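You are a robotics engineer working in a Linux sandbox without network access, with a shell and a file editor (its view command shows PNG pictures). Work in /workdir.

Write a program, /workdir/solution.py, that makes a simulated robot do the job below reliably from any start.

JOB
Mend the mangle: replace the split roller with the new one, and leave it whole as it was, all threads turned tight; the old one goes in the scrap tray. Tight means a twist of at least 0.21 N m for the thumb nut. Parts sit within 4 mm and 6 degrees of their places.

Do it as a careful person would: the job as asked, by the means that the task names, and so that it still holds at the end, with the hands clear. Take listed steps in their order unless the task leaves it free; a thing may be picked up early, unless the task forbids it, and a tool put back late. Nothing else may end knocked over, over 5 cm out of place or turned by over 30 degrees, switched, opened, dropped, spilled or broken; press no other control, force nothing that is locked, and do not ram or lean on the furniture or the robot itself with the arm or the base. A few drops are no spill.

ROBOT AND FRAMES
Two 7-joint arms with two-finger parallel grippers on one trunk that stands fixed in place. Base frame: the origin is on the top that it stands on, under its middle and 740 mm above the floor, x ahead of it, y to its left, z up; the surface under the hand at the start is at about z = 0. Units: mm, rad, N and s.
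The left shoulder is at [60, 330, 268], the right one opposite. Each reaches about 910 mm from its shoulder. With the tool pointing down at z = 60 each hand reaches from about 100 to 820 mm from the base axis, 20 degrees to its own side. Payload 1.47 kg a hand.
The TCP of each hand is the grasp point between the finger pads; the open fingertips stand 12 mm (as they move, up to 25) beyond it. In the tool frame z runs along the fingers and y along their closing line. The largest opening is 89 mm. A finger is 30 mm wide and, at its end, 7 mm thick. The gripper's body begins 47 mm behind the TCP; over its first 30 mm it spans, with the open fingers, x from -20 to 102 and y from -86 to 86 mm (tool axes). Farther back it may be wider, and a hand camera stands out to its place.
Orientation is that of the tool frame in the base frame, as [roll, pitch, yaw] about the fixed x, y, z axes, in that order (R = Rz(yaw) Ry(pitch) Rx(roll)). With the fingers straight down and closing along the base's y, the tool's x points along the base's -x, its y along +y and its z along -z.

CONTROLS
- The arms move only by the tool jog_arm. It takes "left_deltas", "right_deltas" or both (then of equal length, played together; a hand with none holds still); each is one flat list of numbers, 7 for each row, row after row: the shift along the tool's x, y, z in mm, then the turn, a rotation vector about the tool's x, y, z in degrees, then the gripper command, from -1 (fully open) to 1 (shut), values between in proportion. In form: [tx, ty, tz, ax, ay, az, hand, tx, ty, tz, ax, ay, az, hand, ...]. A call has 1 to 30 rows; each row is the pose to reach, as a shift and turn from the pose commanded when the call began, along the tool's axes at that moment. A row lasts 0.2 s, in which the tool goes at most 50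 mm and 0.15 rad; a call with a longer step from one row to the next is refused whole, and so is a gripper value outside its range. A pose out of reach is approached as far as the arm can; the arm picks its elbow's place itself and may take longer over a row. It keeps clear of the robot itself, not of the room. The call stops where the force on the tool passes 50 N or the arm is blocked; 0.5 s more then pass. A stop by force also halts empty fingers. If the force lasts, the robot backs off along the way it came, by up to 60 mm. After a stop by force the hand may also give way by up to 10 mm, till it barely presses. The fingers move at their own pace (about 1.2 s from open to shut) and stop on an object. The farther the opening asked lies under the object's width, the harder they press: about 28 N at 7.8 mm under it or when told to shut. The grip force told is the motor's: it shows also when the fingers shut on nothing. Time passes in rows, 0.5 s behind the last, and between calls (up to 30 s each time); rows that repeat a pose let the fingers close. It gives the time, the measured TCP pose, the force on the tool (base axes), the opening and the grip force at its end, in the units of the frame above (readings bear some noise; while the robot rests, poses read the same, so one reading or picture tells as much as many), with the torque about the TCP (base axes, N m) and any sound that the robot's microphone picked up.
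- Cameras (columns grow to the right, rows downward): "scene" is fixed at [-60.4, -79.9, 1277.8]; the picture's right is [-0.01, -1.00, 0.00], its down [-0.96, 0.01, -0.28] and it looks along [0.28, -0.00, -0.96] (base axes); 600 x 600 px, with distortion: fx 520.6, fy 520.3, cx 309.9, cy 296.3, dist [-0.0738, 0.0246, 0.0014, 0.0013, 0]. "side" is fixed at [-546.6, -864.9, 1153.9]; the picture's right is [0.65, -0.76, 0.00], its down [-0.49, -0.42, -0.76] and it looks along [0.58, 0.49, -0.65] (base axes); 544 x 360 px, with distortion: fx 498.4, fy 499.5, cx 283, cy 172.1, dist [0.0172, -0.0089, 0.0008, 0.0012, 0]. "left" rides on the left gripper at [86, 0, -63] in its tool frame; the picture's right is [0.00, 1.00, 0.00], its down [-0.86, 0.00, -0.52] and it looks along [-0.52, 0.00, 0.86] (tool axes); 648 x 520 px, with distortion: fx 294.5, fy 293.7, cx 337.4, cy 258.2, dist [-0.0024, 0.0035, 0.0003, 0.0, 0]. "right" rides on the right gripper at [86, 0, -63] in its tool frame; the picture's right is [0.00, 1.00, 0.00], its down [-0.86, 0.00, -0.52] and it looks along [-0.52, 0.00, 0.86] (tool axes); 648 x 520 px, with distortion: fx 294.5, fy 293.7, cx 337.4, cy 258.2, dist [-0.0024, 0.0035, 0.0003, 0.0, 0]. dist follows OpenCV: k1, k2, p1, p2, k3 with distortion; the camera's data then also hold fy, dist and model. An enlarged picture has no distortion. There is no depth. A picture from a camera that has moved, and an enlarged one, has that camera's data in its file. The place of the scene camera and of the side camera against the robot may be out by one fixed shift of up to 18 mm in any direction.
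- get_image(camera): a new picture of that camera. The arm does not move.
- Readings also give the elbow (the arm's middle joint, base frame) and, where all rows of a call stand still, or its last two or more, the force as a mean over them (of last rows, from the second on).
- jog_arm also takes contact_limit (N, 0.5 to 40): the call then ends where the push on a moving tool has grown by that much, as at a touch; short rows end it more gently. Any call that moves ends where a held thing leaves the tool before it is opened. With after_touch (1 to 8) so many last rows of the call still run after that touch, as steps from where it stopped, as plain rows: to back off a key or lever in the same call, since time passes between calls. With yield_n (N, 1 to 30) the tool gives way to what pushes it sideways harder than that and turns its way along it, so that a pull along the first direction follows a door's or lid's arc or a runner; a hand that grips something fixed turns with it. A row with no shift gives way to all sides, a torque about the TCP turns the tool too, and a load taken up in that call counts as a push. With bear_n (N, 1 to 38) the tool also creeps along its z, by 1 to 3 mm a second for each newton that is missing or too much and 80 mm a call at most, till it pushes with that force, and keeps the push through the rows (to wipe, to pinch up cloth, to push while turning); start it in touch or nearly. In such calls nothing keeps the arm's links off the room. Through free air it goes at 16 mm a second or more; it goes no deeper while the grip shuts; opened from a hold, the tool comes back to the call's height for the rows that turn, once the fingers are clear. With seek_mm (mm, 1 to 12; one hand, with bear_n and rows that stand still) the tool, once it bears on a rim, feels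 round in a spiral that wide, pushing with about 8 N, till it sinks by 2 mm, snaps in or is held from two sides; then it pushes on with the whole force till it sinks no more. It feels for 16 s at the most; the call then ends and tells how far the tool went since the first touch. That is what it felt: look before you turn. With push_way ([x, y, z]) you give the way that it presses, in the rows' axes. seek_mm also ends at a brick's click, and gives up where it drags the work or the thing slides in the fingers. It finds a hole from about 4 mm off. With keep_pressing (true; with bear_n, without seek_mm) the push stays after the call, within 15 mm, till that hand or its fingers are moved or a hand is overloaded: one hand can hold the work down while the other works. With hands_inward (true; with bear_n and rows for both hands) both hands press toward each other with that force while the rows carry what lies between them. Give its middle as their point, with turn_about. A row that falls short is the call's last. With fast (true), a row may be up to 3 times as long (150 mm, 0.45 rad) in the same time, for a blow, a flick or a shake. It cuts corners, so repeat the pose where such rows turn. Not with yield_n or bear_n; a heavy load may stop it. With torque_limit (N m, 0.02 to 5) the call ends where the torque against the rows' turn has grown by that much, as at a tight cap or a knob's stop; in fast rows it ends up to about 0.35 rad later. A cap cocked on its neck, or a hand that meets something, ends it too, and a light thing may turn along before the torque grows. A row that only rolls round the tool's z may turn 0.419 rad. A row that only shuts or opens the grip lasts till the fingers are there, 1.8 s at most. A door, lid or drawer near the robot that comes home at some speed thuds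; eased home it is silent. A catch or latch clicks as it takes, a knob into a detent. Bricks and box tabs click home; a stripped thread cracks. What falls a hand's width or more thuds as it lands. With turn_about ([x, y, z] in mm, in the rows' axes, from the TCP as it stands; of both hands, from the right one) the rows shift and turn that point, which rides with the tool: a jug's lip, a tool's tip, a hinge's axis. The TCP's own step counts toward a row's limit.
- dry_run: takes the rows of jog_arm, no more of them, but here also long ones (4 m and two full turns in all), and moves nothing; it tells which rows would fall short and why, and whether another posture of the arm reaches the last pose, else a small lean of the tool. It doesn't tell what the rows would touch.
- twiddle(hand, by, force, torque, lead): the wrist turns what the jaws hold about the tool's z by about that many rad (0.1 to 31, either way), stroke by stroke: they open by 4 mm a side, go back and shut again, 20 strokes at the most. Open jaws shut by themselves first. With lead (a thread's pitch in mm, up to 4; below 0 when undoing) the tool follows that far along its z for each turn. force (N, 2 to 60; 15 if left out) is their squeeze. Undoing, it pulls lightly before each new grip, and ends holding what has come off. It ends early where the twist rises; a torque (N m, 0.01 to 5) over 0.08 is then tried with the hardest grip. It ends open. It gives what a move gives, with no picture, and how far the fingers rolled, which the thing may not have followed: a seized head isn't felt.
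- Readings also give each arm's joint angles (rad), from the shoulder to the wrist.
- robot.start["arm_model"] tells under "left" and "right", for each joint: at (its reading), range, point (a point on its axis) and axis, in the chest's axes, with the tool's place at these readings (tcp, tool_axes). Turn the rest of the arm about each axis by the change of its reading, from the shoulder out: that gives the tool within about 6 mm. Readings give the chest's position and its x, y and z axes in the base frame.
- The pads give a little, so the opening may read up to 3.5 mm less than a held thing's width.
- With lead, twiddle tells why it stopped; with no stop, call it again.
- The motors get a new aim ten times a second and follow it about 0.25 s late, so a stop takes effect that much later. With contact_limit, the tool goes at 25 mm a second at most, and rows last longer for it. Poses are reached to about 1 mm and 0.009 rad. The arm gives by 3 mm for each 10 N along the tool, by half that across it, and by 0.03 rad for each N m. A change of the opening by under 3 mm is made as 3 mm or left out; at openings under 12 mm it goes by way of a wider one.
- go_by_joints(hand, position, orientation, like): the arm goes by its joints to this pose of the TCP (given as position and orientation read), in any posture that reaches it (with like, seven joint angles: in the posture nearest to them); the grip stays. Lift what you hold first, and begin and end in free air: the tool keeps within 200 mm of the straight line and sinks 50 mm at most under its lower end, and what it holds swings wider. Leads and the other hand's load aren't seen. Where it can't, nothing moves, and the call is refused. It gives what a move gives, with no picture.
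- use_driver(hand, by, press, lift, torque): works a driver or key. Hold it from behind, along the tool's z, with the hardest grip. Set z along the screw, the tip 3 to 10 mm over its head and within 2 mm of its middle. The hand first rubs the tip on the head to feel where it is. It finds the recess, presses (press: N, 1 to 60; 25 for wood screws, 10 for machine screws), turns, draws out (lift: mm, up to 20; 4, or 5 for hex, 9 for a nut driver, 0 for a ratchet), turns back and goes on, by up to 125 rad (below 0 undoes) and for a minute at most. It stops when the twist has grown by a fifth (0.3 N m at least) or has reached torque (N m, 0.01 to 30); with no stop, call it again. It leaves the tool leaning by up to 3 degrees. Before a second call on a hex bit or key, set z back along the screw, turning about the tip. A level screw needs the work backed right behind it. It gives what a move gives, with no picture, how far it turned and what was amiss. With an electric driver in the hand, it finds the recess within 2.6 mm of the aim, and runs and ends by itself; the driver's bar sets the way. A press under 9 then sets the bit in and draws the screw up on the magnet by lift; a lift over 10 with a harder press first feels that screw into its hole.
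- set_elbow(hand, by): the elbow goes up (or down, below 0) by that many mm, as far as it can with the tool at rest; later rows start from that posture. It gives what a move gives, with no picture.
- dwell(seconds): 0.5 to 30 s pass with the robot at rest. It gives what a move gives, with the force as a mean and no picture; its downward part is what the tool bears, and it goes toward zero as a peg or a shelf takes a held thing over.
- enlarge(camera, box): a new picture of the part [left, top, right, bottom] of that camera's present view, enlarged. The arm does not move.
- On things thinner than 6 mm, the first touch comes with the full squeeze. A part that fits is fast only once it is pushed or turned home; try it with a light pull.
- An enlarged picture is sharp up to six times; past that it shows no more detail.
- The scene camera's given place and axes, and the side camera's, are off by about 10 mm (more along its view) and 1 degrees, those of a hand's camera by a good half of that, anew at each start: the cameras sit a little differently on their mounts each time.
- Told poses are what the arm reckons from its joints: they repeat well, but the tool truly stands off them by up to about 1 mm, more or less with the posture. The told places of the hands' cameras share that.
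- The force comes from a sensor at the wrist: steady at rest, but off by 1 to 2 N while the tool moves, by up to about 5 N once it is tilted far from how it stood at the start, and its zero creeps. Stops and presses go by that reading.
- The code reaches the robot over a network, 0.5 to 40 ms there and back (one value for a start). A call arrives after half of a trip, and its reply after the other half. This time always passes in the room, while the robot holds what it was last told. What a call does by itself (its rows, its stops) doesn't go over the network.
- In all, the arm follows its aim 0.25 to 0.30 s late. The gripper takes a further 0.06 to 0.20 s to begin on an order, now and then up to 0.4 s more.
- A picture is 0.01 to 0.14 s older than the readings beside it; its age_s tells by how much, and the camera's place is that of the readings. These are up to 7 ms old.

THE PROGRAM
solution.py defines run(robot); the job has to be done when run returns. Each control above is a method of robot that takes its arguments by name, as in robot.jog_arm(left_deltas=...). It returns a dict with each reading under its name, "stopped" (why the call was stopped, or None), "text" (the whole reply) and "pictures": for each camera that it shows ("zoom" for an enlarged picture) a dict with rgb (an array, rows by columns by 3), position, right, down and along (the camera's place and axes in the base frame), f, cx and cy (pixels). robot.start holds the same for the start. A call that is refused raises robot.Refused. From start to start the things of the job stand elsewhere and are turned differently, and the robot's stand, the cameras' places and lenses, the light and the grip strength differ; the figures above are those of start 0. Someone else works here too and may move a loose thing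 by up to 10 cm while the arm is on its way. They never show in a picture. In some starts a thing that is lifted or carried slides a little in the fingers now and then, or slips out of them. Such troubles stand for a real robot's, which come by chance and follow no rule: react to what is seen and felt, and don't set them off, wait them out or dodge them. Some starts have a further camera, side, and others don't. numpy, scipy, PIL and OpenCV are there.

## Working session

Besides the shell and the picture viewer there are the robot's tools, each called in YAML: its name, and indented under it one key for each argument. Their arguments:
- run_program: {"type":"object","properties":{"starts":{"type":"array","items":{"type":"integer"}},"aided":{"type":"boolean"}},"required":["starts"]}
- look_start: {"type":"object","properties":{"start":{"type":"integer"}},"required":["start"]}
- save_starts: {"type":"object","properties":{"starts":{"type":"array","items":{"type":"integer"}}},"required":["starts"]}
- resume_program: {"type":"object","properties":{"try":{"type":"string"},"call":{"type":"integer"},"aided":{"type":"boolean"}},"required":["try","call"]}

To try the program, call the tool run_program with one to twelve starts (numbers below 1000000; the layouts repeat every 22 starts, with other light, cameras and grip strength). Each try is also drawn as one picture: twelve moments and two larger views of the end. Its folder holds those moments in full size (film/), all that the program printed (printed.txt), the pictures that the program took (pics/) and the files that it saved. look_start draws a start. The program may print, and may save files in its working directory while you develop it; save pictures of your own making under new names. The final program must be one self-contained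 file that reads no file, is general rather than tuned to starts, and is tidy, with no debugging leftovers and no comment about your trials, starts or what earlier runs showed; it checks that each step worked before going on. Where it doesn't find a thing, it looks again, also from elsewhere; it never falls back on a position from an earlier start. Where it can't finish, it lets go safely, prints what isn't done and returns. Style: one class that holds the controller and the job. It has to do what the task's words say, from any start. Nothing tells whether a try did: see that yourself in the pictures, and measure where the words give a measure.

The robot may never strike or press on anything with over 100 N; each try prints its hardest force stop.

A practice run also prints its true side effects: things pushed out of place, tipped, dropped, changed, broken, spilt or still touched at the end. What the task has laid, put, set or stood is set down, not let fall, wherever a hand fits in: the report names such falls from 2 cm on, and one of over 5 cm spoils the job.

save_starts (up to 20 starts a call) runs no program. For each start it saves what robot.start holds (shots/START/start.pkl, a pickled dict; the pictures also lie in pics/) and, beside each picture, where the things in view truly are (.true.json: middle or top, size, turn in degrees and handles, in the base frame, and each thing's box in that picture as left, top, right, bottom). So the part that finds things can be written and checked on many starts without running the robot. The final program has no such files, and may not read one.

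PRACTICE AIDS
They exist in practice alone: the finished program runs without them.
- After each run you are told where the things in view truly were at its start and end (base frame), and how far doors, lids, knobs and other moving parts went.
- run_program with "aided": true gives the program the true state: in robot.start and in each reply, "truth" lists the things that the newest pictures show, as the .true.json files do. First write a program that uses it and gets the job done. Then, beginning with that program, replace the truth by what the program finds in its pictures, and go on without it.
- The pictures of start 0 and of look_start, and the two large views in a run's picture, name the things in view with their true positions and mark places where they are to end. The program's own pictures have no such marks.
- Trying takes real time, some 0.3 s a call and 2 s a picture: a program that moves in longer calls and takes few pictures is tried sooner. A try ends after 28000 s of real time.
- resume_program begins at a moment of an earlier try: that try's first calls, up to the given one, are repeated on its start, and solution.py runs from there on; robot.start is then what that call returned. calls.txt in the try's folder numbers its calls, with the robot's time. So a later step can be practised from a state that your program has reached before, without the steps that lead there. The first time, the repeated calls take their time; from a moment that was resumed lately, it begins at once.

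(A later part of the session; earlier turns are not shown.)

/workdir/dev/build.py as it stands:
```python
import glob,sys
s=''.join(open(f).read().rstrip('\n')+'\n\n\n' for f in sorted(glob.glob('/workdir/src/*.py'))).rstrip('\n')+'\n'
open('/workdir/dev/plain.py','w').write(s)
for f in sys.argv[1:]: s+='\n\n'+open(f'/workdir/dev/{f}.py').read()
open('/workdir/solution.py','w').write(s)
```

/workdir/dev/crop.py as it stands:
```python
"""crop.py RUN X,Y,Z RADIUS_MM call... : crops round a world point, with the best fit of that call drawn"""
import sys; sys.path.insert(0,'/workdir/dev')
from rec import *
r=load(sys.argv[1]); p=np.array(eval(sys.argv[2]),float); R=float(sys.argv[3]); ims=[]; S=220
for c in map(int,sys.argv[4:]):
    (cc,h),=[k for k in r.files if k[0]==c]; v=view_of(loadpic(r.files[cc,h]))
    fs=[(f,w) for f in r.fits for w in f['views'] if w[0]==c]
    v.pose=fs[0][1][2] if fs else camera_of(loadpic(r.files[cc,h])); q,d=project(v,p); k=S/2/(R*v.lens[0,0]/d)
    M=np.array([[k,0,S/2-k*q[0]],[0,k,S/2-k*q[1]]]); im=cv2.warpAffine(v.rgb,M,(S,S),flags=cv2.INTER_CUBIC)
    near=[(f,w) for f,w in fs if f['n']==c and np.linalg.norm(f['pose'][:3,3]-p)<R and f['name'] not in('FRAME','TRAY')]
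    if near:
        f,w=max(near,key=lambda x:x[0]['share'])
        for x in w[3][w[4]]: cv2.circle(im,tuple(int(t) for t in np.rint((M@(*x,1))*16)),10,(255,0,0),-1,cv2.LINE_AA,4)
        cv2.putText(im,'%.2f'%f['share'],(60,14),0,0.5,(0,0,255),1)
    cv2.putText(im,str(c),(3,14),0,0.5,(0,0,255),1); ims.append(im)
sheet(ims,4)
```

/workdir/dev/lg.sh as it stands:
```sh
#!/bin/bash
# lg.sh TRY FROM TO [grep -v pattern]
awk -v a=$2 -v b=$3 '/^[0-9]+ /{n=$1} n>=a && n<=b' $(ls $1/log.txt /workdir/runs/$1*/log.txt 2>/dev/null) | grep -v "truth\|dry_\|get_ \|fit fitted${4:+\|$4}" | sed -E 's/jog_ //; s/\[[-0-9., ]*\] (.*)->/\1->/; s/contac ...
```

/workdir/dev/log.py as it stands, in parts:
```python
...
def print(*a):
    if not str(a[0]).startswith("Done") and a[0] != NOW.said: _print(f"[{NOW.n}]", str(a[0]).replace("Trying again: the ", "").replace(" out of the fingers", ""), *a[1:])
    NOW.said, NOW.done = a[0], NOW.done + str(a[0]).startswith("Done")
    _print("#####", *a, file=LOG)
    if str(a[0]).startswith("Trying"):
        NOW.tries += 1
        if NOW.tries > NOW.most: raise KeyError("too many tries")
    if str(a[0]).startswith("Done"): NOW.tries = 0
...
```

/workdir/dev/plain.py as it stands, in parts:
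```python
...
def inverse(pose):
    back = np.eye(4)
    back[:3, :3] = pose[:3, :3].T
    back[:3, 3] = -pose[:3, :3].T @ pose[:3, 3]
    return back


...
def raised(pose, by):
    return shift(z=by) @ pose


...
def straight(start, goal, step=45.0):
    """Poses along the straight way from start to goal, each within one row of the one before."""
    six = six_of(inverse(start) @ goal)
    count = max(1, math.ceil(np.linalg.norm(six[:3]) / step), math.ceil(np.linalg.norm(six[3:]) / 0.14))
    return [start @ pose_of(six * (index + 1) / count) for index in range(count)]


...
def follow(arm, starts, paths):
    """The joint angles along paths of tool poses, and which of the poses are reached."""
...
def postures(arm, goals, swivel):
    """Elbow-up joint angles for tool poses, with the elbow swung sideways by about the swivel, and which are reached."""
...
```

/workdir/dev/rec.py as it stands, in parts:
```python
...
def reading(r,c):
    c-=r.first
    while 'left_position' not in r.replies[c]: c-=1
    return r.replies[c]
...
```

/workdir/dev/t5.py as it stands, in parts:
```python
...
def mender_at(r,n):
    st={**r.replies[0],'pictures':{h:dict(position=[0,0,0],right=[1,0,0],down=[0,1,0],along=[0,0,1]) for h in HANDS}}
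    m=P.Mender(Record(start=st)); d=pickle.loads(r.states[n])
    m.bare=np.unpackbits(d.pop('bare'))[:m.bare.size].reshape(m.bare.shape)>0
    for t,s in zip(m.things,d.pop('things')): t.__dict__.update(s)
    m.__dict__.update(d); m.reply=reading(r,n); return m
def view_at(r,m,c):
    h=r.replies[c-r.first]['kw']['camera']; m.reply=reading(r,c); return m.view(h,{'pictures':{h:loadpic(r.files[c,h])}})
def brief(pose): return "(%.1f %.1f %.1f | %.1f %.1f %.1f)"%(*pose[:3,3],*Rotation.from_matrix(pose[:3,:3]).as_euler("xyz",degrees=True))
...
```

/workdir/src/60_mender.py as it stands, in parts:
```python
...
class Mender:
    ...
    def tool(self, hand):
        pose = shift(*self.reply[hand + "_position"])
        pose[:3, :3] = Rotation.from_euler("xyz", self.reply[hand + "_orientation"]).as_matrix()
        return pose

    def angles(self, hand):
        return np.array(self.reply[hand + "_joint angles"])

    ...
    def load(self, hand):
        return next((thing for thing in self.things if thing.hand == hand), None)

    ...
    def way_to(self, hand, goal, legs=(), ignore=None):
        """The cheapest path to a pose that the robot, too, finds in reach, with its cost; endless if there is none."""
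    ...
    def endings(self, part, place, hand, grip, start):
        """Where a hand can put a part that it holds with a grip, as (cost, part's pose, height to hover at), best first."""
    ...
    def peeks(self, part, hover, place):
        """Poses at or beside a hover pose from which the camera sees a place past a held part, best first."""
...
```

View /workdir/pics/m.png

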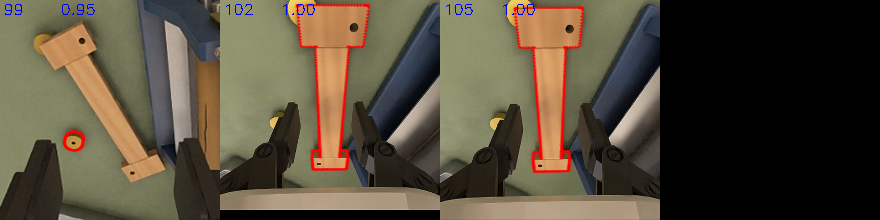

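```bash
cd /workdir; W=210 dev/lg.sh 037_start148 352 482 | grep -v "look_at>go\|step_aside>go" | head -120
```

```text
353 t615 L take>move 2r -> [304.0,58.5,64.9] (0.2 0.1 -45.6) F[-0.2,-0.2,0.0] T[0.03,-0.03,-0.01] w42.4 
354 t617 L take>move 8r {'cl': 5} -> [304.1,58.7,28.1] (0.2 0.2 -45.5) F[-0.1,-0.4,0.3] T[0.06,0.0,0.0] w42.4 
 fit has_stayed NUT [355] (304.8 58.5 0.4 | 0.1 0.0 163.7) moved [-0.4 0.05 0.45] [0.08 0.01 0.08] share 0.96 n 84
356 t618 L take>grip 1r -> [304.2,58.7,28.2] (0.2 0.1 -45.5) F[-0.08,-0.33,0.34] T[0.04,-0.03,-0.01] w29.6 
357 t620 L rise>move 4r -> [304.5,59.4,88.2] (0.2 0.1 -45.6) F[-0.1,-0.3,-0.6] T[0.04,-0.01,-0.01] w29.6 
359 t622 L carry>go 10r -> [346.2,-47.1,224.9] (-0.0 0.3 -75.3) F[-0.2,-0.2,-0.1] T[0.03,-0.02,-0.02] w0.0 STOP 5 (left hand): the held thing left the tool; the commanded pose is now the measured one
##### Trying again: the second thumb nut has slipped out of the fingers.
360 t623 L back_off>grip 1r -> [346.7,-47.3,224.4] (-0.0 0.2 -75.3) F[-0.11,-0.19,0.11] T[0.02,0.0,-0.01] w42.4 
362 t624 L bring>back_off 3r -> [345.9,-47.0,300.1] (-0.0 0.2 -75.3) F[-0.2,-0.4,0.0] T[0.07,-0.01,-0.01] w42.4 
 find second thumb nut False 260 [365] was (346.1 -47.0 0.0 | 0.0 0.0 -75.3) shares [1.0,0.94,0.02]
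 find second thumb nut False 260 [365,368] was (346.1 -47.0 0.0 | 0.0 0.0 -75.3) shares [0.84,0.83,0.82]
 find second thumb nut False 260 [365,368,372] was (346.1 -47.0 0.0 | 0.0 0.0 -75.3) shares [0.86,0.85,0.64]
 find second thumb nut False None [368,372,375] was (346.1 -47.0 0.0 | 0.0 0.0 -75.3) shares [0.87,0.86,0.76]
 find second thumb nut False None [372,375,379] was (346.1 -47.0 0.0 | 0.0 0.0 -75.3) shares [0.86,0.84,0.73]
 find second thumb nut False None [375,379,383] was (346.1 -47.0 0.0 | 0.0 0.0 -75.3) shares [0.86,0.84,0.76]
 find second thumb nut False None [379,383,389] was (346.1 -47.0 0.0 | 0.0 0.0 -75.3) shares [0.86,0.84,0.76]
 find second thumb nut False None [383,389,394] was (346.1 -47.0 0.0 | 0.0 0.0 -75.3) shares [1.0,0.86,0.73]
 find second thumb nut False None [389,394,397] was (346.1 -47.0 0.0 | 0.0 0.0 -75.3) shares [1.0,0.86,0.73]
399 t691 L go>change_posture 1r -> [332.2,-105.3,429.4] (0.2 0.2 -30.0) F[-0.18,-0.07,0.39] T[0.0,-0.02,-0.01] w42.4 
400 t695 L go_b go>change_posture -> [535.6,119.1,429.3] (0.1 0.1 150.1) F[-0.2,-0.4,0.3] T[0.05,-0.02,-0.01] w42.4 
 find second thumb nut False None [394,397,403] was (346.1 -47.0 0.0 | 0.0 0.0 -75.3) shares [1.0,0.86,0.73]
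 find second thumb nut False None [397,403,408] was (346.1 -47.0 0.0 | 0.0 0.0 -75.3) shares [1.0,0.86,0.73]
 find second thumb nut False None [403,408,413] was (346.1 -47.0 0.0 | 0.0 0.0 -75.3) shares [1.0,0.86,0.73]
##### Trying again: the second thumb nut isn't to be seen.
 find second thumb nut True 260 [416] (405.8 27.3 0.0 | 0.0 0.0 2.7) was (346.1 -47.0 0.0 | 0.0 0.0 -75.3) shares [0.92,0.77,0.21]
 find first thumb nut True 150 [416] (399.8 83.5 0.0 | 0.0 0.0 -166.2) was (400.0 84.0 0.0 | 0.0 0.0 -165.5) shares [0.86,0.7]
418 t722 L approach>go 9r -> [405.4,27.6,107.2] (0.3 0.1 62.8) F[-0.3,-0.2,0.1] T[0.02,-0.04,-0.01] w42.4 
 find second thumb nut True 150 [419] (406.2 25.1 17.0 | 180.0 0.0 -177.8) was (405.8 27.3 0.0 | 0.0 0.0 2.7) shares [0.94,0.85,0.82]
421 t734 L approach>go 28r -> [405.9,37.5,108.1] (0.1 -55.0 -87.9) F[-0.9,-0.2,0.1] T[-0.06,-0.02,0.09] w42.4 
 find second thumb nut True 150 [422] (406.3 24.6 17.0 | 180.0 0.0 178.4) was (406.2 25.1 17.0 | 180.0 0.0 -177.8) shares [1.0]
424 t735 L take>move 2r -> [406.1,37.2,64.8] (0.1 -55.0 -87.9) F[-0.7,-0.3,-0.1] T[-0.05,-0.01,0.06] w42.4 
425 t737 L take>move 8r {'cl': 5} -> [405.8,36.9,28.2] (0.2 -55.0 -87.9) F[-0.9,-0.3,-0.1] T[-0.06,-0.02,0.08] w42.4 
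 fit has_stayed NUT [426] (406.3 24.8 18.7 | -180.0 0.0 178.4) moved [-0. 0.28 -1.65] [ 0.03 -0.02 -0.05] share 0.99 n 114
427 t739 L take>grip 1r -> [405.7,37.0,28.1] (0.1 -55.0 -87.8) F[-0.58,-0.38,0.1] T[-0.04,0.01,0.05] w29.3 
428 t741 L rise>move 4r -> [405.0,36.4,88.4] (0.1 -55.0 -87.8) F[-0.4,-0.4,-0.8] T[-0.05,0.01,0.03] w29.3 
430 t746 L carry>go 19r -> [297.1,52.3,87.6] (0.3 35.0 -135.5) F[-0.1,-0.5,-0.6] T[0.02,0.0,-0.04] w29.3 
 fit measure_load NUT [431] (305.1 60.0 75.1 | 90.0 0.3 134.3) moved [-0.08 -0.41 0.19] [0.04 0.02 0. ] share 1.00 n 98
 fit measure_load NUT [431] (305.4 60.2 75.1 | 91.0 0.3 134.3) moved [-0.08 -0.35 0.51] [0.98 0.01 0. ] share 1.00 n 86
 fit measure_load NUT [431] (305.4 60.2 75.1 | 90.8 0.3 134.3) moved [-0.08 -0.36 0.51] [0.84 0.01 0. ] share 1.00 n 86
432 t747 L set_down>move 3r -> [296.1,52.5,39.5] (-0.2 35.1 -135.8) F[-0.2,0.0,-0.5] T[-0.06,0.0,-0.08] w29.3 
433 t749 L set_down>lower 11r {'cl': 3} -> [295.3,52.3,29.1] (-0.2 35.1 -135.8) F[-0.3,-0.1,0.4] T[-0.03,-0.04,-0.07] w29.3 STOP 8 
434 t750 L let_go>grip 1r -> [295.3,52.3,29.1] (-0.2 35.1 -135.8) F[-0.46,-0.13,0.04] T[-0.02,-0.04,-0.07] w42.4 
435 t752 L let_go>move 3r -> [295.2,52.5,108.9] (-0.2 35.0 -135.8) F[-0.4,0.1,-0.2] T[-0.03,-0.05,-0.09] w42.4 
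437 t760 L approach>go 13r -> [325.7,80.5,107.9] (0.3 -55.0 -135.9) F[-0.4,-0.2,0.5] T[-0.01,-0.04,0.09] w42.4 
 find second thumb nut True 150 [438] (302.8 59.3 14.9 | 90.0 0.0 134.7) was (304.0 60.0 14.9 | 90.0 0.0 134.5) shares [0.94,0.79,0.78]
440 t762 L take>move 2r -> [323.5,80.2,64.6] (0.3 -55.1 -135.3) F[-0.4,-0.3,0.2] T[-0.02,-0.01,0.08] w42.4 
441 t764 L take>move 8r {'cl': 5} -> [323.9,80.3,27.6] (0.2 -55.0 -135.3) F[-0.3,-0.2,0.2] T[-0.04,0.0,0.08] w42.4 
 fit has_stayed NUT [442] (302.7 59.6 15.0 | 89.9 0.0 134.8) moved [0.24 0.08 0.09] [-0.13 0.15 -0.01] share 0.92 n 103
443 t765 L take>grip 1r -> [323.8,80.3,27.6] (0.2 -55.0 -135.3) F[-0.48,-0.2,0.6] T[-0.03,0.01,0.08] w28.9 
444 t766 L rise>move 3r -> [323.6,80.4,87.9] (0.1 -54.9 -135.2) F[-0.2,-0.1,-0.4] T[-0.02,0.01,0.07] w28.9 
446 t772 L carry>go 21r -> [483.8,111.2,89.2] (-0.1 34.7 164.3) F[-0.6,-0.2,-0.5] T[-0.02,-0.03,-0.07] w28.9 
 fit measure_load NUT [447] (496.5 107.5 59.4 | 0.3 -0.1 74.3) moved [-0.12 -0.52 -0.33] [-0.02 0.02 -0. ] share 0.96 n 73
 fit measure_load NUT [447] (504.6 105.7 56.1 | 8.0 -0.0 74.3) moved [ 0.25 -8.8 -3.57] [ 7.69 0.03 -0. ] share 0.74 n 88
 fit measure_load NUT [447] (509.9 104.2 54.8 | 5.4 -0.0 74.3) moved [ 0.28 -14.33 -4.8 ] [ 5.08 0.06 -0.01] share 0.73 n 95
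448 t773 L set_down>move 3r -> [483.4,111.4,41.8] (0.1 34.9 164.5) F[-0.5,-0.1,-0.7] T[-0.03,-0.05,-0.08] w28.9 
449 t775 L set_down>lower 11r {'cl': 3} -> [483.7,111.8,29.7] (0.1 34.9 164.5) F[-0.7,0.1,0.9] T[-0.02,0.0,-0.07] w28.9 STOP 10
450 t777 L let_go>grip 1r -> [483.7,111.8,29.6] (0.1 34.9 164.5) F[-0.32,-0.15,0.34] T[-0.04,0.0,-0.08] w42.4 
451 t778 L let_go>move 3r -> [483.0,112.2,109.5] (0.2 34.9 164.6) F[-0.4,-0.1,-0.2] T[-0.04,-0.04,-0.07] w42.4 
453 t781 L approach>go 10r -> [495.8,107.7,107.7] (-0.1 0.1 -165.4) F[-0.2,-0.1,0.4] T[0.01,-0.02,-0.01] w42.4 
 find second thumb nut True 150 [454] (495.4 107.9 0.0 | 0.0 0.0 73.2) was (496.0 108.0 0.0 | 0.0 0.0 74.5) shares [1.0,0.9,0.89]
456 t782 L take>move 2r -> [494.8,108.1,64.6] (-0.2 0.0 -165.4) F[-0.5,0.2,0.0] T[-0.02,-0.07,-0.01] w42.4 
457 t784 L take>move 8r {'cl': 5} -> [495.3,107.8,27.8] (-0.1 0.1 -165.5) F[-0.2,-0.3,0.6] T[0.03,-0.03,-0.01] w42.4 
 fit has_stayed NUT [458] (495.0 107.9 0.4 | -0.1 0.1 73.2) moved [-0.12 0.44 0.37] [-0.05 0.07 0.01] share 1.00 n 84
459 t786 L take>grip 1r -> [495.2,107.8,27.7] (-0.1 0.1 -165.5) F[-0.24,-0.26,0.61] T[0.05,-0.03,-0.01] w28.9 
460 t787 L rise>move 3r -> [495.2,107.5,88.3] (-0.1 0.1 -165.5) F[-0.2,-0.2,-0.5] T[0.03,-0.02,-0.01] w28.9 
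##### Trying again: the left hand finds no way with the second thumb nut.
462 t801 L bring>back_off 3r -> [494.8,107.6,163.6] (-0.2 0.1 -165.5) F[-0.2,0.1,-0.5] T[-0.03,-0.03,-0.01] w28.9 
##### Trying again: the left hand finds no way with the second thumb nut.
464 t814 L bring>back_off 3r -> [494.7,107.7,238.5] (-0.2 0.1 -165.5) F[-0.3,0.2,-0.2] T[-0.04,-0.04,-0.01] w28.9 
466 t816 L carry>go 6r -> [495.9,107.8,87.3] (-0.1 0.1 -165.5) F[-0.2,-0.1,0.0] T[0.0,-0.01,-0.01] w28.9 
 fit measure_load NUT [467] (496.7 108.0 59.3 | -0.0 0.1 -165.5) moved [-0.74 0.06 -0.02] [0.05 0.03 0. ] share 0.98 n 56
 fit measure_load NUT [467] (497.2 108.1 58.9 | -0.0 0.8 -165.5) moved [-1.26 0.04 -0.39] [0.09 0.64 0. ] share 0.98 n 56
 fit measure_load NUT [467] (497.2 108.1 58.9 | -0.0 0.7 -165.5) moved [-1.26 0.04 -0.4 ] [0.09 0.63 0. ] share 0.98 n 56
468 t817 L set_down>move 3r -> [495.5,108.0,39.4] (0.2 0.1 -165.5) F[-0.2,-0.1,-0.3] T[0.0,-0.02,0.0] w28.9 
469 t820 L set_down>lower 12r {'cl': 3} -> [495.5,107.3,27.6] (0.2 0.1 -165.5) F[-0.1,-0.4,1.1] T[0.05,0.0,-0.01] w28.9 STOP 11
470 t821 L let_go>grip 1r -> [495.5,107.3,27.5] (0.2 0.1 -165.5) F[-0.11,-0.3,0.66] T[0.05,-0.01,-0.01] w42.4 
471 t822 L let_go>move 3r -> [495.6,107.7,108.1] (0.2 0.1 -165.5) F[-0.2,-0.6,0.5] T[0.06,-0.02,-0.02] w42.4 
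473 t824 L approach>go 3r -> [496.9,108.5,107.4] (-0.4 0.0 -165.5) F[-0.2,-0.5,0.5] T[0.07,-0.03,-0.01] w42.4 
 find second thumb nut True 150 [474] (496.3 107.4 0.0 | 0.0 0.0 -167.2) was (496.0 108.0 0.0 | 0.0 0.0 -165.5) shares [1.0,0.92,0.9]
476 t825 L take>move 2r -> [496.4,107.9,64.8] (-0.1 -0.2 -165.5) F[-0.2,-0.1,0.7] T[0.01,-0.02,-0.01] w42.4 
477 t827 L take>move 8r {'cl': 5} -> [496.1,108.2,28.1] (-0.1 -0.2 -165.4) F[-0.2,-0.3,0.7] T[0.05,-0.02,-0.01] w42.4 
 fit has_stayed NUT [478] (495.3 107.2 0.4 | 0.1 0.1 -167.2) moved [ 1.01 -0.08 0.38] [ 0.08 0.06 -0. ] share 1.00 n 84
479 t829 L take>grip 1r -> [496.1,108.0,28.3] (-0.1 -0.2 -165.5) F[-0.24,-0.49,0.72] T[0.06,-0.01,-0.01] w28.9 
480 t830 L rise>move 4r -> [496.1,107.4,87.7] (-0.1 -0.2 -165.4) F[0.0,0.0,-0.3] T[0.0,0.01,-0.02] w28.9 
##### Trying again: the left hand finds no way with the second thumb nut.
482 t844 L bring>back_off 3r -> [495.7,107.7,163.7] (-0.1 -0.2 -165.5) F[-0.1,-0.4,0.0] T[0.06,-0.01,-0.01] w28.9 
##### Trying again: the left hand finds no way with the second thumb nut.
 Traceback (most recent call last):
 File "solution.py",line 2050,in bring
 self.refit(part)
 ~~~~~~~~~~^^^^^^
 File "solution.py",line 1854,in refit
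 end = self.carry(part,self.frame)[0]
 ~~~~~~~~~~^^^^^^^^^^^^^^^^^^
 File "solution.py",line 1809,in carry
 raise RuntimeError(f"the {hand} hand finds no way with the {part.name}")
RuntimeError: the left hand finds no way with the second thumb nut

During handling of the above exception,another exception occurred:

Traceback (most recent call last):
 File "solution.py",line 2189,in run
 body(NOW.mender)
 ~~~~^^^^^^^^^^^^
 File "solution.py",line 2185,in body
 def body(m): m.mend()
 ~~~~~~^^
 File "solution.py",line 2067,in mend
 self.bring(*steps[0][:2])
 ~~~~~~~~~~^^^^^^^^^^^^^^^
 File "solution.py",line 2056,in bring
 print(f"Trying again: {snag}.")
 ~~~~~^^^^^^^^^^^^^^^^^^^^^^^^^^
 File "solution.py",line 2108,in print
 if NOW.tries > NOW.most: raise KeyError("too many tries")
 ^^^^^^^^^^^^^^^^^^^^^^^^^^^^^^^^
KeyError: 'too many tries'

##### ABORT KeyError: 'too many tries'
##### steps 12/14 cpu 132
```

```bash
cd /workdir; cat dev/t20.py; cat > /tmp/c2.py <<'E'
import sys,warnings; warnings.simplefilter('ignore'); sys.path.insert(0,'/workdir/dev')
from t5 import *
r=load('037_start148'); m=mender_at(r,460); part=next(t for t in m.things if t.hand)
print(m.angles('left'), m.arms['left'].limits, m.waiting, m.tool('right')[:3,3])
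m.in_reach=lambda *a: True
hand='left'; grip=inverse(part.held)
m.last_view=view_at(r,m,458); m.reply=reading(r,460)
ends=m.endings(part,m.frame,hand,grip,m.tool(hand))
for c,end,hover in ends:
    chain=[raised(end@grip,hover),end@grip]
    legs=lambda s:[straight(a,b,30) for a,b in zip([s,*chain],chain)]
    print('%.1f'%c,brief(chain[1]),[round(float(m.way_to(hand,s,legs(s),part)[1]),1) for s in m.peeks(part,chain[0],m.frame)], postures(m.arms[hand],[chain[1]],0)[0].round(2))
E
python3 dev/build.py; python3 /tmp/c2.py; grep -n "^46[01] \|^463 " runs/037_start148/log.txt | cut -c1-400
```

```text
import sys,warnings,time; warnings.simplefilter('ignore'); sys.path.insert(0,'/workdir/dev')
from t19 import *
def plan(run,c0,name,place=None,most=10):
    m,part,views=case(run,c0,name,most=most)
    for t in m.things:
        t.__dict__.setdefault('misses',0); t.__dict__.setdefault('glimpses',[]); t.__dict__.setdefault('width',None)
    before=[t.pose for t in m.things]; t0=time.time(); m.review(part,views)
    print('   review %.1fs'%(time.time()-t0),[(t.name,P.gap(b,t.pose)[0].round(1)) for t,b in zip(m.things,before) if b is not None and P.gap(b,t.pose)[0]>2.5])
    t0=time.time(); print('   holds',[len(m.holds_on(part,s)) for s in range(3)],'%.1fs'%(time.time()-t0))
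    t0=time.time(); tk=m.takings(part,m.tray if part is m.old else m.frame,False)
    print('   takings',len(tk),'%.1fs'%(time.time()-t0),[(k.hand,round(k.cost),k.direct,k.hold.width,brief(k.hold.tool)) for k in tk[:2]])
    return m,part,tk
if __name__=='__main__':
    for c in CASES[:9]+CASES[11:12]: plan(*c)
[ 1.02  0.94 -0.99  1.47 -2.32 -1.18  0.15] [[-2.99 -1.96 -2.99  0.62 -2.99 -1.6  -2.99]
 [ 2.99  2.    2.99  3.1   2.99  3.05  2.99]] {'right'} [ 249.9 -579.8  449.9]
4.0 (371.2 -163.9 246.0 | -180.0 -0.0 -165.5) [inf, inf, inf, inf, inf, inf, inf, inf] [[ 1.01  0.38 -0.    1.49  0.    1.27 -1.88]]
4.0 (371.2 -163.9 246.0 | -180.0 -0.0 -135.5) [inf, inf, inf, inf, inf, inf, inf, inf] [[ 1.01  0.38 -0.    1.49  0.    1.27 -1.36]]
4.0 (371.2 -163.9 246.0 | -180.0 0.0 164.5) [inf, inf, inf, inf, inf, inf, inf, inf] [[ 1.01  0.38 -0.    1.49  0.    1.27 -2.4 ]]
4.4 (371.2 -163.9 246.0 | -180.0 0.0 134.5) [inf, inf, inf, inf, inf, inf, inf, inf] [[ 1.01  0.38 -0.    1.49  0.    1.27 -2.93]]
5.6 (371.2 -163.9 246.0 | -180.0 -0.0 -105.5) [inf, inf, inf, inf, inf, inf, inf, inf] [[ 1.01  0.38 -0.    1.49  0.    1.27 -0.83]]
7.5 (371.2 -163.9 246.0 | 180.0 -0.0 -75.5) [inf, inf, inf, inf, inf, inf, inf, inf] [[ 1.01  0.38 -0.    1.49  0.    1.27 -0.31]]
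9.4 (371.2 -163.9 246.0 | 180.0 -0.0 -45.5) [inf, inf, inf, inf, inf, inf, inf, inf] [[ 1.01  0.38 -0.    1.49  0.    1.27  0.21]]
11.2 (371.2 -163.9 246.0 | 180.0 -0.0 -15.5) [inf, inf, inf, inf, inf, inf, inf, inf] [[ 1.01  0.38 -0.    1.49  0.    1.27  0.74]]
13.1 (371.2 -163.9 246.0 | 180.0 0.0 14.5) [inf, inf, inf, inf, inf, inf, inf, inf] [[ 1.01  0.38 -0.    1.49  0.    1.27  1.26]]
15.0 (371.2 -163.9 246.0 | 180.0 0.0 44.5) [inf, inf, inf, inf, inf, inf, inf, inf] [[ 1.01  0.38 -0.    1.49  0.    1.27  1.78]]
16.9 (371.2 -163.9 246.0 | 180.0 0.0 74.5) [inf, inf, inf, inf, inf, inf, inf, inf] [[ 1.01  0.38 -0.    1.49  0.    1.27  2.31]]
19.8 (371.2 -163.9 246.0 | -180.0 0.0 104.5) [inf, inf, inf, inf, inf, inf, inf, inf] [[ 1.01  0.38 -0.    1.49  0.    1.27  2.83]]
637:460 t787 L jog_ rise>move 3r [-0.0, 0.0, -60.0, 0.0, 0.0, 0.0]  -> [495.2, 107.5, 88.3] (-0.1 0.1 -165.5) F[-0.2, -0.2, -0.5] T[0.03, -0.02, -0.01] w28.9 
639:461 t0 cpu12.5 L dry_ back_off>in_reach 3 rows ok
642:463 t0 cpu11.9 L dry_ back_off>in_reach 3 rows ok
```

```bash
cd /workdir; cat > /tmp/c2.py <<'E'
import sys,warnings; warnings.simplefilter('ignore'); sys.path.insert(0,'/workdir/dev')
from t5 import *
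r=load('037_start148')
for n in (359,397,400,403,413,416,418,421,428,430,435,437,444,446,451,453,460,462,464,466): print(n,np.array(reading(r,n)['left_joint angles']).round(2), reading(r,n)['left_position'])
m=mender_at(r,460); hand='left'; arm=m.arms[hand]
for z in (150,200,250,300,350,400,440):
    p=P.raised(m.aims[hand],z-m.aims[hand][2,3]); a,ok=follow(arm,m.angles(hand),[straight(m.aims[hand],p,20)]); print(z,a[0,-1].round(2),ok.all())
E
python3 /tmp/c2.py
```

```text
359 [ 1.    0.02 -0.08  2.02  0.    1.1  -0.39] [346.2, -47.1, 224.9]
397 [ 0.63  0.24  0.48  1.19 -0.11  1.75  0.56] [331.9, -105.5, 429.4]
400 [ 1.01  0.31 -0.8   1.15  0.23  1.76  2.9 ] [535.6, 119.1, 429.3]
403 [ 0.83  0.51 -0.77  0.86  0.36  1.88  2.86] [568.5, 105.1, 430.8]
413 [ 0.77 -0.93 -1.    1.46 -0.89  2.09  0.52] [205.4, 742.0, 430.6]
416 [ 1.23 -0.45 -0.45  2.11 -0.19  1.45  2.42] [345.9, 109.3, 339.0]
418 [ 1.28  0.17 -0.56  2.25  0.13  0.76  1.72] [405.4, 27.6, 107.2]
421 [ 0.7   0.62 -0.58  2.32 -1.46 -1.23  0.38] [405.9, 37.5, 108.1]
428 [ 0.67  0.67 -0.54  2.32 -1.42 -1.23  0.33] [405.0, 36.4, 88.4]
430 [ 2.1   1.02 -1.27  1.94 -2.71 -0.96  1.49] [297.1, 52.3, 87.6]
435 [ 2.13  1.   -1.32  1.93 -2.73 -1.01  1.46] [295.2, 52.5, 108.9]
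437 [ 0.7   0.82 -0.59  1.94 -2.06 -1.55  0.21] [325.7, 80.5, 107.9]
444 [ 0.58  0.82 -0.44  1.94 -2.1  -1.45  0.23] [323.6, 80.4, 87.9]
446 [ 1.18  0.29 -0.74  2.21 -2.72 -0.13 -0.16] [483.8, 111.2, 89.2]
451 [ 1.33  0.26 -0.93  2.22 -2.63 -0.18 -0.26] [483.0, 112.2, 109.5]
453 [ 1.03  0.92 -1.02  1.45 -2.34 -1.22  0.16] [495.8, 107.7, 107.7]
460 [ 1.02  0.94 -0.99  1.47 -2.32 -1.18  0.15] [495.2, 107.5, 88.3]
462 [ 1.03  0.87 -1.06  1.38 -2.39 -1.33  0.21] [494.8, 107.6, 163.6]
464 [ 0.99  0.83 -1.1   1.2  -2.43 -1.51  0.26] [494.7, 107.7, 238.5]
466 [ 1.01  0.94 -0.98  1.47 -2.33 -1.17  0.16] [495.9, 107.8, 87.3]
150 [ 1.03  0.88 -1.05  1.4  -2.38 -1.3   0.19] True
200 [ 1.02  0.85 -1.09  1.3  -2.41 -1.41  0.23] True
250 [ 0.98  0.83 -1.11  1.16 -2.42 -1.54  0.27] True
300 [ 0.89  0.84 -1.12  0.94 -2.4  -1.7   0.32] False
350 [ 0.66  0.94 -1.16  0.46 -2.21 -1.96  0.45] False
400 [ 0.45  1.02 -1.74  0.1  -1.48 -2.24  0.56] False
440 [ 0.57  0.92 -1.69  0.27 -1.67 -2.23  0.46] False
```

```bash
cd /workdir; cat > /tmp/c3.py <<'E'
import sys,warnings,glob,pickle; warnings.simplefilter('ignore'); sys.path.insert(0,'/workdir/dev')
import numpy as np
from types import SimpleNamespace as Record
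for f in sorted(glob.glob('runs/0[23]*/record.pkl')):
    try: d=pickle.load(open(f,'rb'))
    except Exception as e: continue
    out=[]
    for h in ('left','right'):
        js=[(i,r[h+'_joint angles'][5]) for i,r in enumerate(d['replies']) if h+'_joint angles' in r]
        lo=[(i,j) for i,j in js if j<0.3]
        if lo: out.append((h,len(lo),lo[0][0],lo[-1][0],round(min(j for _,j in lo),2),'end',round(js[-1][1],2)))
    if out: print(f[5:17],out)
E
python3 /tmp/c3.py
```

```text
020_start116 [('right', 5, 178, 183, -0.41, 'end', 1.83)]
025_start135 [('left', 2, 56, 57, 0.04, 'end', 0.92)]
026_start124 [('left', 2, 12, 14, 0.17, 'end', 1.77)]
027_start128 [('right', 3, 46, 51, 0.23, 'end', 1.78)]
029_start127 [('left', 1, 27, 27, 0.24, 'end', 1.79)]
033_start138 [('right', 7, 332, 342, 0.17, 'end', 1.19)]
033_start141 [('left', 1, 318, 318, 0.27, 'end', 1.77)]
033_start145 [('left', 12, 164, 341, 0.1, 'end', 1.76)]
033_start146 [('right', 2, 432, 433, 0.15, 'end', 2.0)]
034_start147 [('right', 5, 65, 70, 0.17, 'end', 1.77)]
037_start148 [('left', 38, 421, 482, -1.55, 'end', -1.33)]
037_start149 [('left', 9, 135, 468, -1.54, 'end', 1.76)]
037_start153 [('left', 4, 245, 249, -0.35, 'end', 1.82)]
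```

```bash
cd /workdir; W=200 dev/lg.sh 037_start149 49 125 | grep -v "look_at>go\|step_aside>go" | head -70;  W=200 dev/lg.sh 037_start149 385 440 | grep -v "look_at>go\|step_aside>go" | head -50
```

```text
49 t126 L rise>move 1r -> [187.1,228.4,282.2] (0.0 -0.1 103.5) F[0.1,0.1,-0.7] T[-0.01,0.02,0.0] w29.2 
51 t129 L carry>go 9r -> [353.2,181.2,145.7] (-0.1 -0.1 82.3) F[0.1,0.7,0.3] T[-0.09,0.02,0.01] w0.0 STOP 7 (left hand): the held thing left the tool; the commanded pose is now the measured one
##### Trying again: the first thumb nut has slipped out of the fingers.
52 t130 L back_off>grip 1r -> [352.9,181.1,145.5] (-0.2 -0.1 82.3) F[-0.06,0.4,0.18] T[-0.06,0.01,0.0] w41.5 
54 t131 L bring>back_off 3r -> [352.3,181.4,220.9] (-0.3 -0.1 82.3) F[-0.1,0.3,-0.1] T[-0.04,-0.02,0.0] w41.5 
 find first thumb nut False 260 [57] was (353.3 181.2 0.0 | 0.0 0.0 82.3) shares [0.92,0.82,0.71]
 find first thumb nut True 260 [57,60] (288.7 179.5 14.9 | 90.0 0.0 -117.2) was (353.3 181.2 0.0 | 0.0 0.0 82.3) shares [0.84,0.8,0.77]
62 t147 L approach>go 10r -> [284.6,181.5,116.6] (0.1 4.8 -27.3) F[0.1,0.1,0.1] T[-0.02,0.0,0.0] w41.5 
 find first thumb nut False 150 [63] was (288.7 179.5 14.9 | 90.0 0.0 -117.2) shares [0.68,0.67,0.65]
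 find first thumb nut True 260 [66] (285.5 178.2 14.9 | 90.0 0.0 -121.9) was (288.7 179.5 14.9 | 90.0 0.0 -117.2) shares [0.94,0.82,0.81]
69 t155 L go>change_posture 1r -> [367.2,44.3,370.7] (0.1 0.1 -59.9) F[-0.2,0.3,-0.1] T[-0.04,-0.03,0.0] w41.5 
70 t158 L go_b go>change_posture -> [289.3,175.8,369.8] (0.0 -54.9 148.4) F[0.1,0.2,0.7] T[-0.06,-0.06,0.02] w41.5 
72 t160 L approach>go 8r -> [289.0,176.2,112.0] (-0.3 -55.1 148.1) F[-0.1,-0.3,0.6] T[-0.01,-0.06,-0.05] w41.5 
 find first thumb nut True 150 [73] (275.8 184.8 3.4 | -6.5 3.8 -0.7) was (285.5 178.2 14.9 | 90.0 0.0 -121.9) shares [0.74,0.67,0.64]
75 t163 L approach>go 3r -> [299.8,186.8,110.4] (11.2 -47.6 140.7) F[0.1,0.2,0.4] T[-0.04,-0.04,0.02] w41.5 
 find first thumb nut False 150 [76] was (275.8 184.8 3.4 | -6.5 3.8 -0.7) shares [0.69,0.66,0.64]
 find first thumb nut True None [79] (264.1 186.5 14.9 | 90.0 0.0 93.3) was (275.8 184.8 3.4 | -6.5 3.8 -0.7) shares [0.89,0.77,0.7]
82 t174 L go>change_posture 1r -> [209.7,0.1,429.5] (-0.0 -0.3 179.8) F[0.22,0.26,-0.14] T[-0.03,0.06,0.0] w41.5 
83 t177 L go_b go>change_posture -> [293.0,188.5,370.4] (0.0 -55.1 -177.0) F[-0.1,1.3,-0.4] T[-0.12,0.04,0.16] w41.5 
85 t180 L approach>go 8r -> [294.5,188.0,107.4] (-0.1 -54.9 -176.4) F[-0.5,0.4,0.1] T[-0.04,-0.05,0.05] w41.5 
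 find first thumb nut False 150 [86] was (264.1 186.5 14.9 | 90.0 0.0 93.3) shares [0.66,0.58,0.57]
89 t182 L go>change_posture 6r -> [293.5,188.3,369.6] (-0.1 -54.5 -176.4) F[0.0,1.0,-0.2] T[-0.09,0.03,0.11] w41.5 
90 t185 L go_b go>change_posture -> [130.4,121.6,369.6] (-0.1 0.0 -179.9) F[0.2,0.1,0.1] T[0.0,0.04,0.0] w41.5 
 find first thumb nut False 260 [93] was (264.1 186.5 14.9 | 90.0 0.0 93.3) shares [0.0]
 find first thumb nut True 260 [93,96] (274.4 186.1 0.0 | 0.0 0.0 1.2) was (264.1 186.5 14.9 | 90.0 0.0 93.3) shares [0.87,0.86,0.78]
 find first thumb nut True 260 [99] (268.6 183.5 13.7 | 79.1 1.5 96.3) was (274.4 186.1 0.0 | 0.0 0.0 1.2) shares [0.92,0.86,0.85]
##### Trying again: no hand gets to the first thumb nut.
101 t195 L go>change_posture 1r -> [351.8,51.1,369.8] (-0.2 -0.2 -60.1) F[0.1,0.3,-0.2] T[-0.03,0.02,0.0] w41.5 
102 t199 L go_b go>change_posture -> [297.2,189.5,369.8] (2.8 -54.0 -175.8) F[-0.5,1.1,-0.2] T[-0.1,-0.02,0.13] w41.5 
104 t201 L approach>go 8r -> [296.5,189.5,108.2] (2.4 -54.4 -175.9) F[-1.0,1.8,-0.1] T[-0.16,-0.06,0.21] w41.5 
 find first thumb nut False 150 [105] was (268.6 183.5 13.7 | 79.1 1.5 96.3) shares [0.75,0.64,0.63]
107 t204 L go>change_posture 6r -> [296.8,189.0,370.4] (2.5 -53.8 -175.9) F[-0.7,0.9,-0.3] T[-0.09,-0.01,0.11] w41.5 
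108 t207 L go_b go>change_posture -> [134.6,123.3,369.9] (0.1 0.2 -179.7) F[-0.1,0.8,0.0] T[-0.12,-0.01,0.0] w41.5 
 find first thumb nut False 260 [111] was (268.6 183.5 13.7 | 79.1 1.5 96.3) shares [0.0]
 find first thumb nut True 260 [111,115] (265.7 187.6 10.4 | 60.1 -3.8 81.3) was (268.6 183.5 13.7 | 79.1 1.5 96.3) shares [0.98,0.74,0.6]
118 t219 L go>change_posture 1r -> [347.0,318.5,370.6] (-0.1 -0.1 60.0) F[0.0,0.5,0.1] T[-0.07,0.01,-0.01] w41.5 
119 t224 L go_b go>change_posture -> [288.7,177.0,369.6] (-5.5 -45.0 175.2) F[-0.2,0.8,0.3] T[-0.09,-0.04,0.07] w41.5 
121 t226 L approach>go 8r -> [287.6,177.8,110.4] (-5.6 -45.1 175.3) F[-0.4,0.7,0.2] T[-0.07,-0.06,0.06] w41.5 
 find first thumb nut True 150 [122] (267.0 187.5 9.0 | 53.3 -5.6 81.3) was (265.7 187.6 10.4 | 60.1 -3.8 81.3) shares [1.0,0.56,0.49]
124 t227 L take>move 2r -> [287.7,179.7,68.1] (-5.3 -38.5 173.9) F[-0.2,0.7,0.2] T[-0.08,-0.02,0.05] w41.5 
125 t229 L take>move 8r {'cl': 5} -> [287.5,182.2,31.2] (-5.3 -38.4 173.9) F[0.1,1.2,2.0] T[-0.15,-0.01,0.07] w41.5 
385 t724 L screw_on>tighten 1r -> [176.4,-15.9,246.2] (-1.2 -0.6 -178.9) F[0.4,0.5,-0.3] T[-0.13,0.04,0.17] w29.2 
386 t725 L screw_on>tighten 1r -> [176.4,-16.0,246.2] (-1.2 -0.6 178.4) F[0.0,-0.4,-0.3] T[-0.09,0.03,0.21] w29.2 
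387 t726 L screw_on>tighten 1r -> [176.4,-16.1,246.2] (-1.2 -0.6 175.6) F[-0.6,1.6,1.0] T[-0.07,0.02,0.23] w29.2 
388 t726 L screw_on>tighten 1r -> [176.5,-16.0,246.1] (-1.0 -0.6 172.4) F[-1.0,-1.3,-0.4] T[-0.35,0.05,0.2] w29.2 
389 t727 L screw_on>tighten 1r -> [176.6,-16.1,246.1] (-1.0 -1.0 169.8) F[0.3,-4.1,-0.1] T[-0.24,0.0,0.32] w29.2 
390 t728 L screw_on>tighten 1r -> [176.7,-16.2,246.1] (-0.9 -0.9 167.0) F[0.5,-3.0,0.0] T[-0.21,0.06,0.41] w29.2 
391 t729 L let_go>grip 1r -> [176.7,-15.2,245.6] (-1.1 -1.0 166.3) F[0.29,-0.35,-0.42] T[-0.07,0.02,-0.01] w41.5 
392 t730 L let_go>move 3r -> [176.0,-16.8,325.8] (-1.0 -1.0 166.3) F[0.2,0.9,-0.4] T[-0.14,0.04,-0.01] w41.5 
 fit measure_mangle FRAME [393] (178.8 108.7 0.5 | 0.2 -0.4 77.4) moved [1.14 0.22 0.33] [ 0.1 -0.27 0.33] share 0.90 n 505
 mangle (178.8 107.6 0.1 | 0.2 -0.1 77.1) seen True mount [ 0.68 -1.41 1.74] [-0.15 0.39 -0.47]
 fit sits NUT [393] (173.1 -14.6 218.5 | -0.1 0.1 -102.9) moved [0.06 1.02 0.6 ] [ 0.03 -0.01 -0. ] share 0.90 n 84
 fit sits NUT [393] (172.7 -14.6 219.5 | 0.7 -0.2 -102.9) moved [0.14 0.69 1.6 ] [ 0.85 -0.3 -0.03] share 0.92 n 84
##### Done: put back the second thumb nut.
395 t738 L approach>go 30r -> [400.3,188.2,230.8] (-0.3 -0.3 39.3) F[0.1,1.0,-0.7] T[-0.14,0.03,0.0] w41.5 
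396 t740 L approach>go 10r -> [424.1,275.7,108.7] (-0.1 -0.2 106.8) F[0.5,0.4,-0.2] T[-0.08,0.09,0.0] w41.5 
 find first thumb nut True 150 [397] (423.0 275.6 17.0 | 180.0 0.0 179.5) was (424.0 276.0 0.0 | 0.0 0.0 107.0) shares [0.9,0.88,0.86]
399 t752 L approach>go 30r -> [423.5,286.6,108.3] (0.1 -50.1 -72.9) F[-0.7,1.3,-1.3] T[-0.31,-0.09,0.05] w41.5 
400 t753 L approach>go 4r -> [423.5,287.8,108.2] (0.1 -54.9 -90.8) F[-0.9,2.0,-1.2] T[-0.35,-0.05,0.12] w41.5 
 find first thumb nut True 150 [401] (425.3 276.1 0.0 | 0.0 0.0 -1.1) was (423.0 275.6 17.0 | 180.0 0.0 179.5) shares [1.0,0.9,0.89]
 find first thumb nut True None [404] (417.5 263.0 0.0 | 0.0 0.0 -0.7) was (425.3 276.1 0.0 | 0.0 0.0 -1.1) shares [1.0,0.91]
 find scrap tray True 150 [404] (317.9 436.7 0.0 | 0.0 0.0 -7.3) was (316.6 444.0 0.0 | 0.0 0.0 -6.9) shares [0.95,0.92]
 find split roller True 150 [404] (323.6 439.7 25.9 | 0.0 2.2 170.8) was (317.7 443.7 25.3 | 0.0 -0.2 173.0) shares [0.83,0.59,0.57]
406 t766 L go>change_posture 1r -> [106.5,66.1,370.1] (-0.2 -0.1 -150.1) F[-0.13,0.27,-0.16] T[-0.05,-0.03,0.0] w41.5 
407 t770 L go_b go>change_posture -> [417.8,262.8,370.0] (0.0 0.0 119.4) F[0.1,0.5,-0.3] T[-0.1,0.03,-0.01] w41.5 
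409 t772 L approach>go 8r -> [416.9,263.4,107.9] (0.1 -0.1 119.3) F[0.0,0.2,-0.1] T[-0.06,0.02,0.0] w41.5 
 find first thumb nut True 150 [410] (422.9 275.3 17.0 | 180.0 0.0 -178.5) was (417.5 263.0 0.0 | 0.0 0.0 -0.7) shares [0.93,0.85,0.17]
413 t779 L go>change_posture 6r -> [416.9,263.6,370.3] (-0.1 0.1 119.3) F[0.1,0.4,-0.6] T[-0.09,0.03,-0.01] w41.5 
414 t785 L go_b go>change_posture -> [422.7,287.5,370.0] (0.2 -55.1 -88.8) F[-1.0,2.2,-1.3] T[-0.38,-0.06,0.13] w41.5 
416 t787 L approach>go 8r -> [421.3,287.7,107.4] (-0.1 -54.8 -88.1) F[-0.8,1.5,-1.5] T[-0.35,-0.04,0.09] w41.5 
 find first thumb nut True 150 [417] (424.2 273.0 0.0 | 0.0 0.0 -2.8) was (422.9 275.3 17.0 | 180.0 0.0 -178.5) shares [1.0,0.94,0.93]
##### Trying again: no hand gets to the first thumb nut.
418 t788 L back_off>grip 1r -> [421.4,287.8,107.7] (-0.1 -54.8 -88.1) F[-0.71,1.57,-1.38] T[-0.35,-0.03,0.09] w41.5 
420 t789 L bring>back_off 3r -> [422.3,288.1,183.1] (0.0 -54.6 -88.0) F[-0.6,2.1,-1.6] T[-0.42,-0.04,0.08] w41.5 
423 t792 L go>change_posture 5r -> [422.3,288.0,370.4] (-0.1 -54.6 -88.2) F[-0.7,1.8,-1.4] T[-0.35,-0.04,0.08] w41.5 
424 t795 L go_b go>change_posture -> [424.4,273.2,369.9] (-0.1 0.2 27.3) F[0.1,0.3,-0.3] T[-0.06,0.02,0.0] w41.5 
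426 t798 L approach>go 8r -> [424.4,273.8,107.7] (0.1 -0.4 27.2) F[-0.1,0.6,-0.6] T[-0.1,0.0,0.0] w41.5 
 find first thumb nut True 150 [427] (424.1 274.8 17.0 | 180.0 0.0 171.5) was (424.2 273.0 0.0 | 0.0 0.0 -2.8) shares [0.94,0.93,0.64]
430 t805 L go>change_posture 6r -> [423.6,273.1,369.5] (0.1 -0.5 27.2) F[0.2,0.1,-0.6] T[-0.02,0.04,-0.01] w41.5 
431 t809 L go_b go>change_posture -> [426.3,286.8,369.4] (-0.4 -54.9 -98.2) F[-0.8,1.8,-1.6] T[-0.38,-0.01,0.13] w41.5 
433 t811 L approach>go 8r -> [426.2,285.7,108.2] (0.6 -55.4 -98.9) F[-0.8,2.1,-1.4] T[-0.35,-0.02,0.14] w41.5 
 find first thumb nut True 150 [434] (423.7 273.3 0.0 | 0.0 0.0 0.5) was (424.1 274.8 17.0 | 180.0 0.0 171.5) shares [1.0,0.96]
437 t814 L go>change_posture 6r -> [425.3,286.6,370.8] (0.5 -54.7 -98.9) F[-1.0,2.0,-1.6] T[-0.38,-0.03,0.15] w41.5 
438 t818 L go_b go>change_posture -> [423.3,273.0,369.6] (0.1 0.2 30.3) F[-0.3,0.0,-0.6] T[-0.01,-0.04,-0.01] w41.5 
440 t820 L approach>go 8r -> [424.8,273.4,108.9] (-0.1 -0.2 30.8) F[0.1,0.4,-0.3] T[-0.07,0.03,-0.01] w41.5 
```

```bash
cd /workdir; python3 dev/crop.py 037_start149 423.5,275,9 35 397 401 410 417 427 434 441 448;  W=200 dev/lg.sh 037_start149 440 475 | grep -v "look_at>go\|step_aside>go" | grep "find\|####\|grip\|fit"; W=200 dev/lg.sh 037_start149 125 145 | grep -v "look_at>go\|step_aside>go"
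```

```text
 find first thumb nut True 150 [441] (423.9 274.6 17.0 | 180.0 0.0 180.0) was (423.7 273.3 0.0 | 0.0 0.0 0.5) shares [0.91,0.73,0.63]
 find first thumb nut True 150 [448] (424.0 272.9 0.0 | 0.0 0.0 -0.0) was (423.9 274.6 17.0 | 180.0 0.0 180.0) shares [1.0,0.96]
 find first thumb nut True 150 [455] (423.9 274.7 17.0 | 180.0 0.0 173.6) was (424.0 272.9 0.0 | 0.0 0.0 -0.0) shares [0.92,0.9,0.69]
##### Trying again: no hand gets to the first thumb nut.
456 t844 L back_off>grip 1r -> [424.5,273.7,107.5] (0.3 0.0 29.8) F[0.31,0.34,-0.53] T[-0.07,0.09,0.0] w41.5 
 find first thumb nut True 150 [465] (423.8 272.9 0.0 | 0.0 0.0 -5.3) was (423.9 274.7 17.0 | 180.0 0.0 173.6) shares [1.0,0.93,0.92]
 find first thumb nut True 150 [469] (426.4 272.9 17.0 | 180.0 0.0 170.2) was (423.8 272.9 0.0 | 0.0 0.0 -5.3) shares [0.9,0.79,0.78]
 find first thumb nut True 150 [473] (423.6 273.3 17.0 | 180.0 0.0 169.7) was (426.4 272.9 17.0 | 180.0 0.0 170.2) shares [1.0,0.97]
125 t229 L take>move 8r {'cl': 5} -> [287.5,182.2,31.2] (-5.3 -38.4 173.9) F[0.1,1.2,2.0] T[-0.15,-0.01,0.07] w41.5 
 fit has_stayed NUT [126] (267.7 187.3 9.3 | 53.5 -5.7 81.1) moved [-0.11 -0.18 0.75] [ 0.24 -0.15 -0.08] share 0.82 n 93
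127 t231 L take>grip 1r -> [288.4,181.8,31.8] (-5.6 -38.0 173.7) F[0.4,-0.48,2.67] T[-0.13,-0.03,0.08] w30.0 
128 t234 L rise>move 3r {'cl': 8.6} -> [287.4,181.9,90.9] (-5.6 -38.0 173.7) F[-0.2,0.5,-0.5] T[-0.06,-0.04,0.03] w30.0 
130 t237 L go>change_posture 8r -> [287.5,182.4,439.4] (-5.6 -38.1 173.8) F[0.0,0.4,-0.8] T[-0.04,0.0,0.02] w30.0 
131 t238 L go_b go>change_posture -> [418.8,274.7,440.0] (-0.1 14.8 -163.2) F[-0.3,0.4,-1.2] T[-0.05,-0.05,-0.02] w30.0 
133 t241 L carry>go 10r -> [420.3,274.1,89.8] (-0.1 15.3 -163.2) F[-0.1,0.1,-0.5] T[-0.01,0.0,0.0] w30.0 
 fit measure_load NUT [134] (426.2 276.4 59.0 | -0.2 -0.1 106.8) moved [ 0.4 -1.01 -0.53] [ 0.07 -0.04 0. ] share 0.84 n 76
 fit measure_load NUT [134] (426.9 276.5 58.5 | -0.0 -0.1 106.8) moved [ 0.35 -1.68 -0.98] [ 0.3 -0.03 0. ] share 0.86 n 74
 fit measure_load NUT [134] (426.9 276.5 58.5 | -0.0 -0.1 106.8) moved [ 0.35 -1.71 -1. ] [ 0.28 -0.02 0. ] share 0.86 n 74
135 t242 L set_down>move 3r -> [419.7,273.6,43.3] (0.1 15.2 -163.1) F[0.2,0.4,-0.4] T[-0.04,0.03,-0.01] w30.0 
136 t245 L set_down>lower 11r {'cl': 3} -> [418.6,274.3,27.1] (0.0 15.2 -163.1) F[0.1,0.2,0.5] T[-0.01,0.04,-0.01] w30.0 STOP 11
137 t246 L let_go>grip 1r -> [418.5,274.3,27.0] (0.0 15.2 -163.1) F[0.11,0.21,0.03] T[0.0,0.01,0.0] w42.0 
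138 t247 L let_go>move 3r -> [418.8,274.4,107.6] (0.2 15.1 -162.7) F[0.4,0.0,-0.5] T[0.0,0.04,0.01] w42.0 
##### Done: take off the first thumb nut.
140 t251 L approach>go 13r -> [171.9,-15.4,326.0] (0.2 -0.1 -102.9) F[0.1,0.4,-0.1] T[-0.05,0.02,0.0] w42.0 
 fit measure_mangle FRAME [141] (176.4 106.2 -0.0 | 0.5 0.1 76.7) moved [-1.14 2.31 -0.14] [ 0.45 0.15 -0.25] share 0.85 n 790
 mangle (178.6 106.8 0.1 | 0.1 -0.0 76.8) seen True mount [ 1.44 -1.27 1.72] [-0.09 0.26 -0.22]
143 t252 L take>move 2r -> [171.1,-15.0,282.5] (-0.0 0.0 -102.9) F[-0.4,0.4,0.0] T[-0.05,-0.03,0.0] w42.0 
144 t254 L take>move 8r {'cl': 5} -> [171.2,-15.1,246.1] (-0.1 0.0 -102.9) F[0.1,0.2,0.1] T[-0.01,0.03,0.01] w42.0 
145 t255 L take>grip 1r -> [172.0,-15.3,246.2] (-0.0 -0.1 -102.8) F[1.42,-0.1,-0.02] T[-0.06,-0.01,0.02] w30.0 
```

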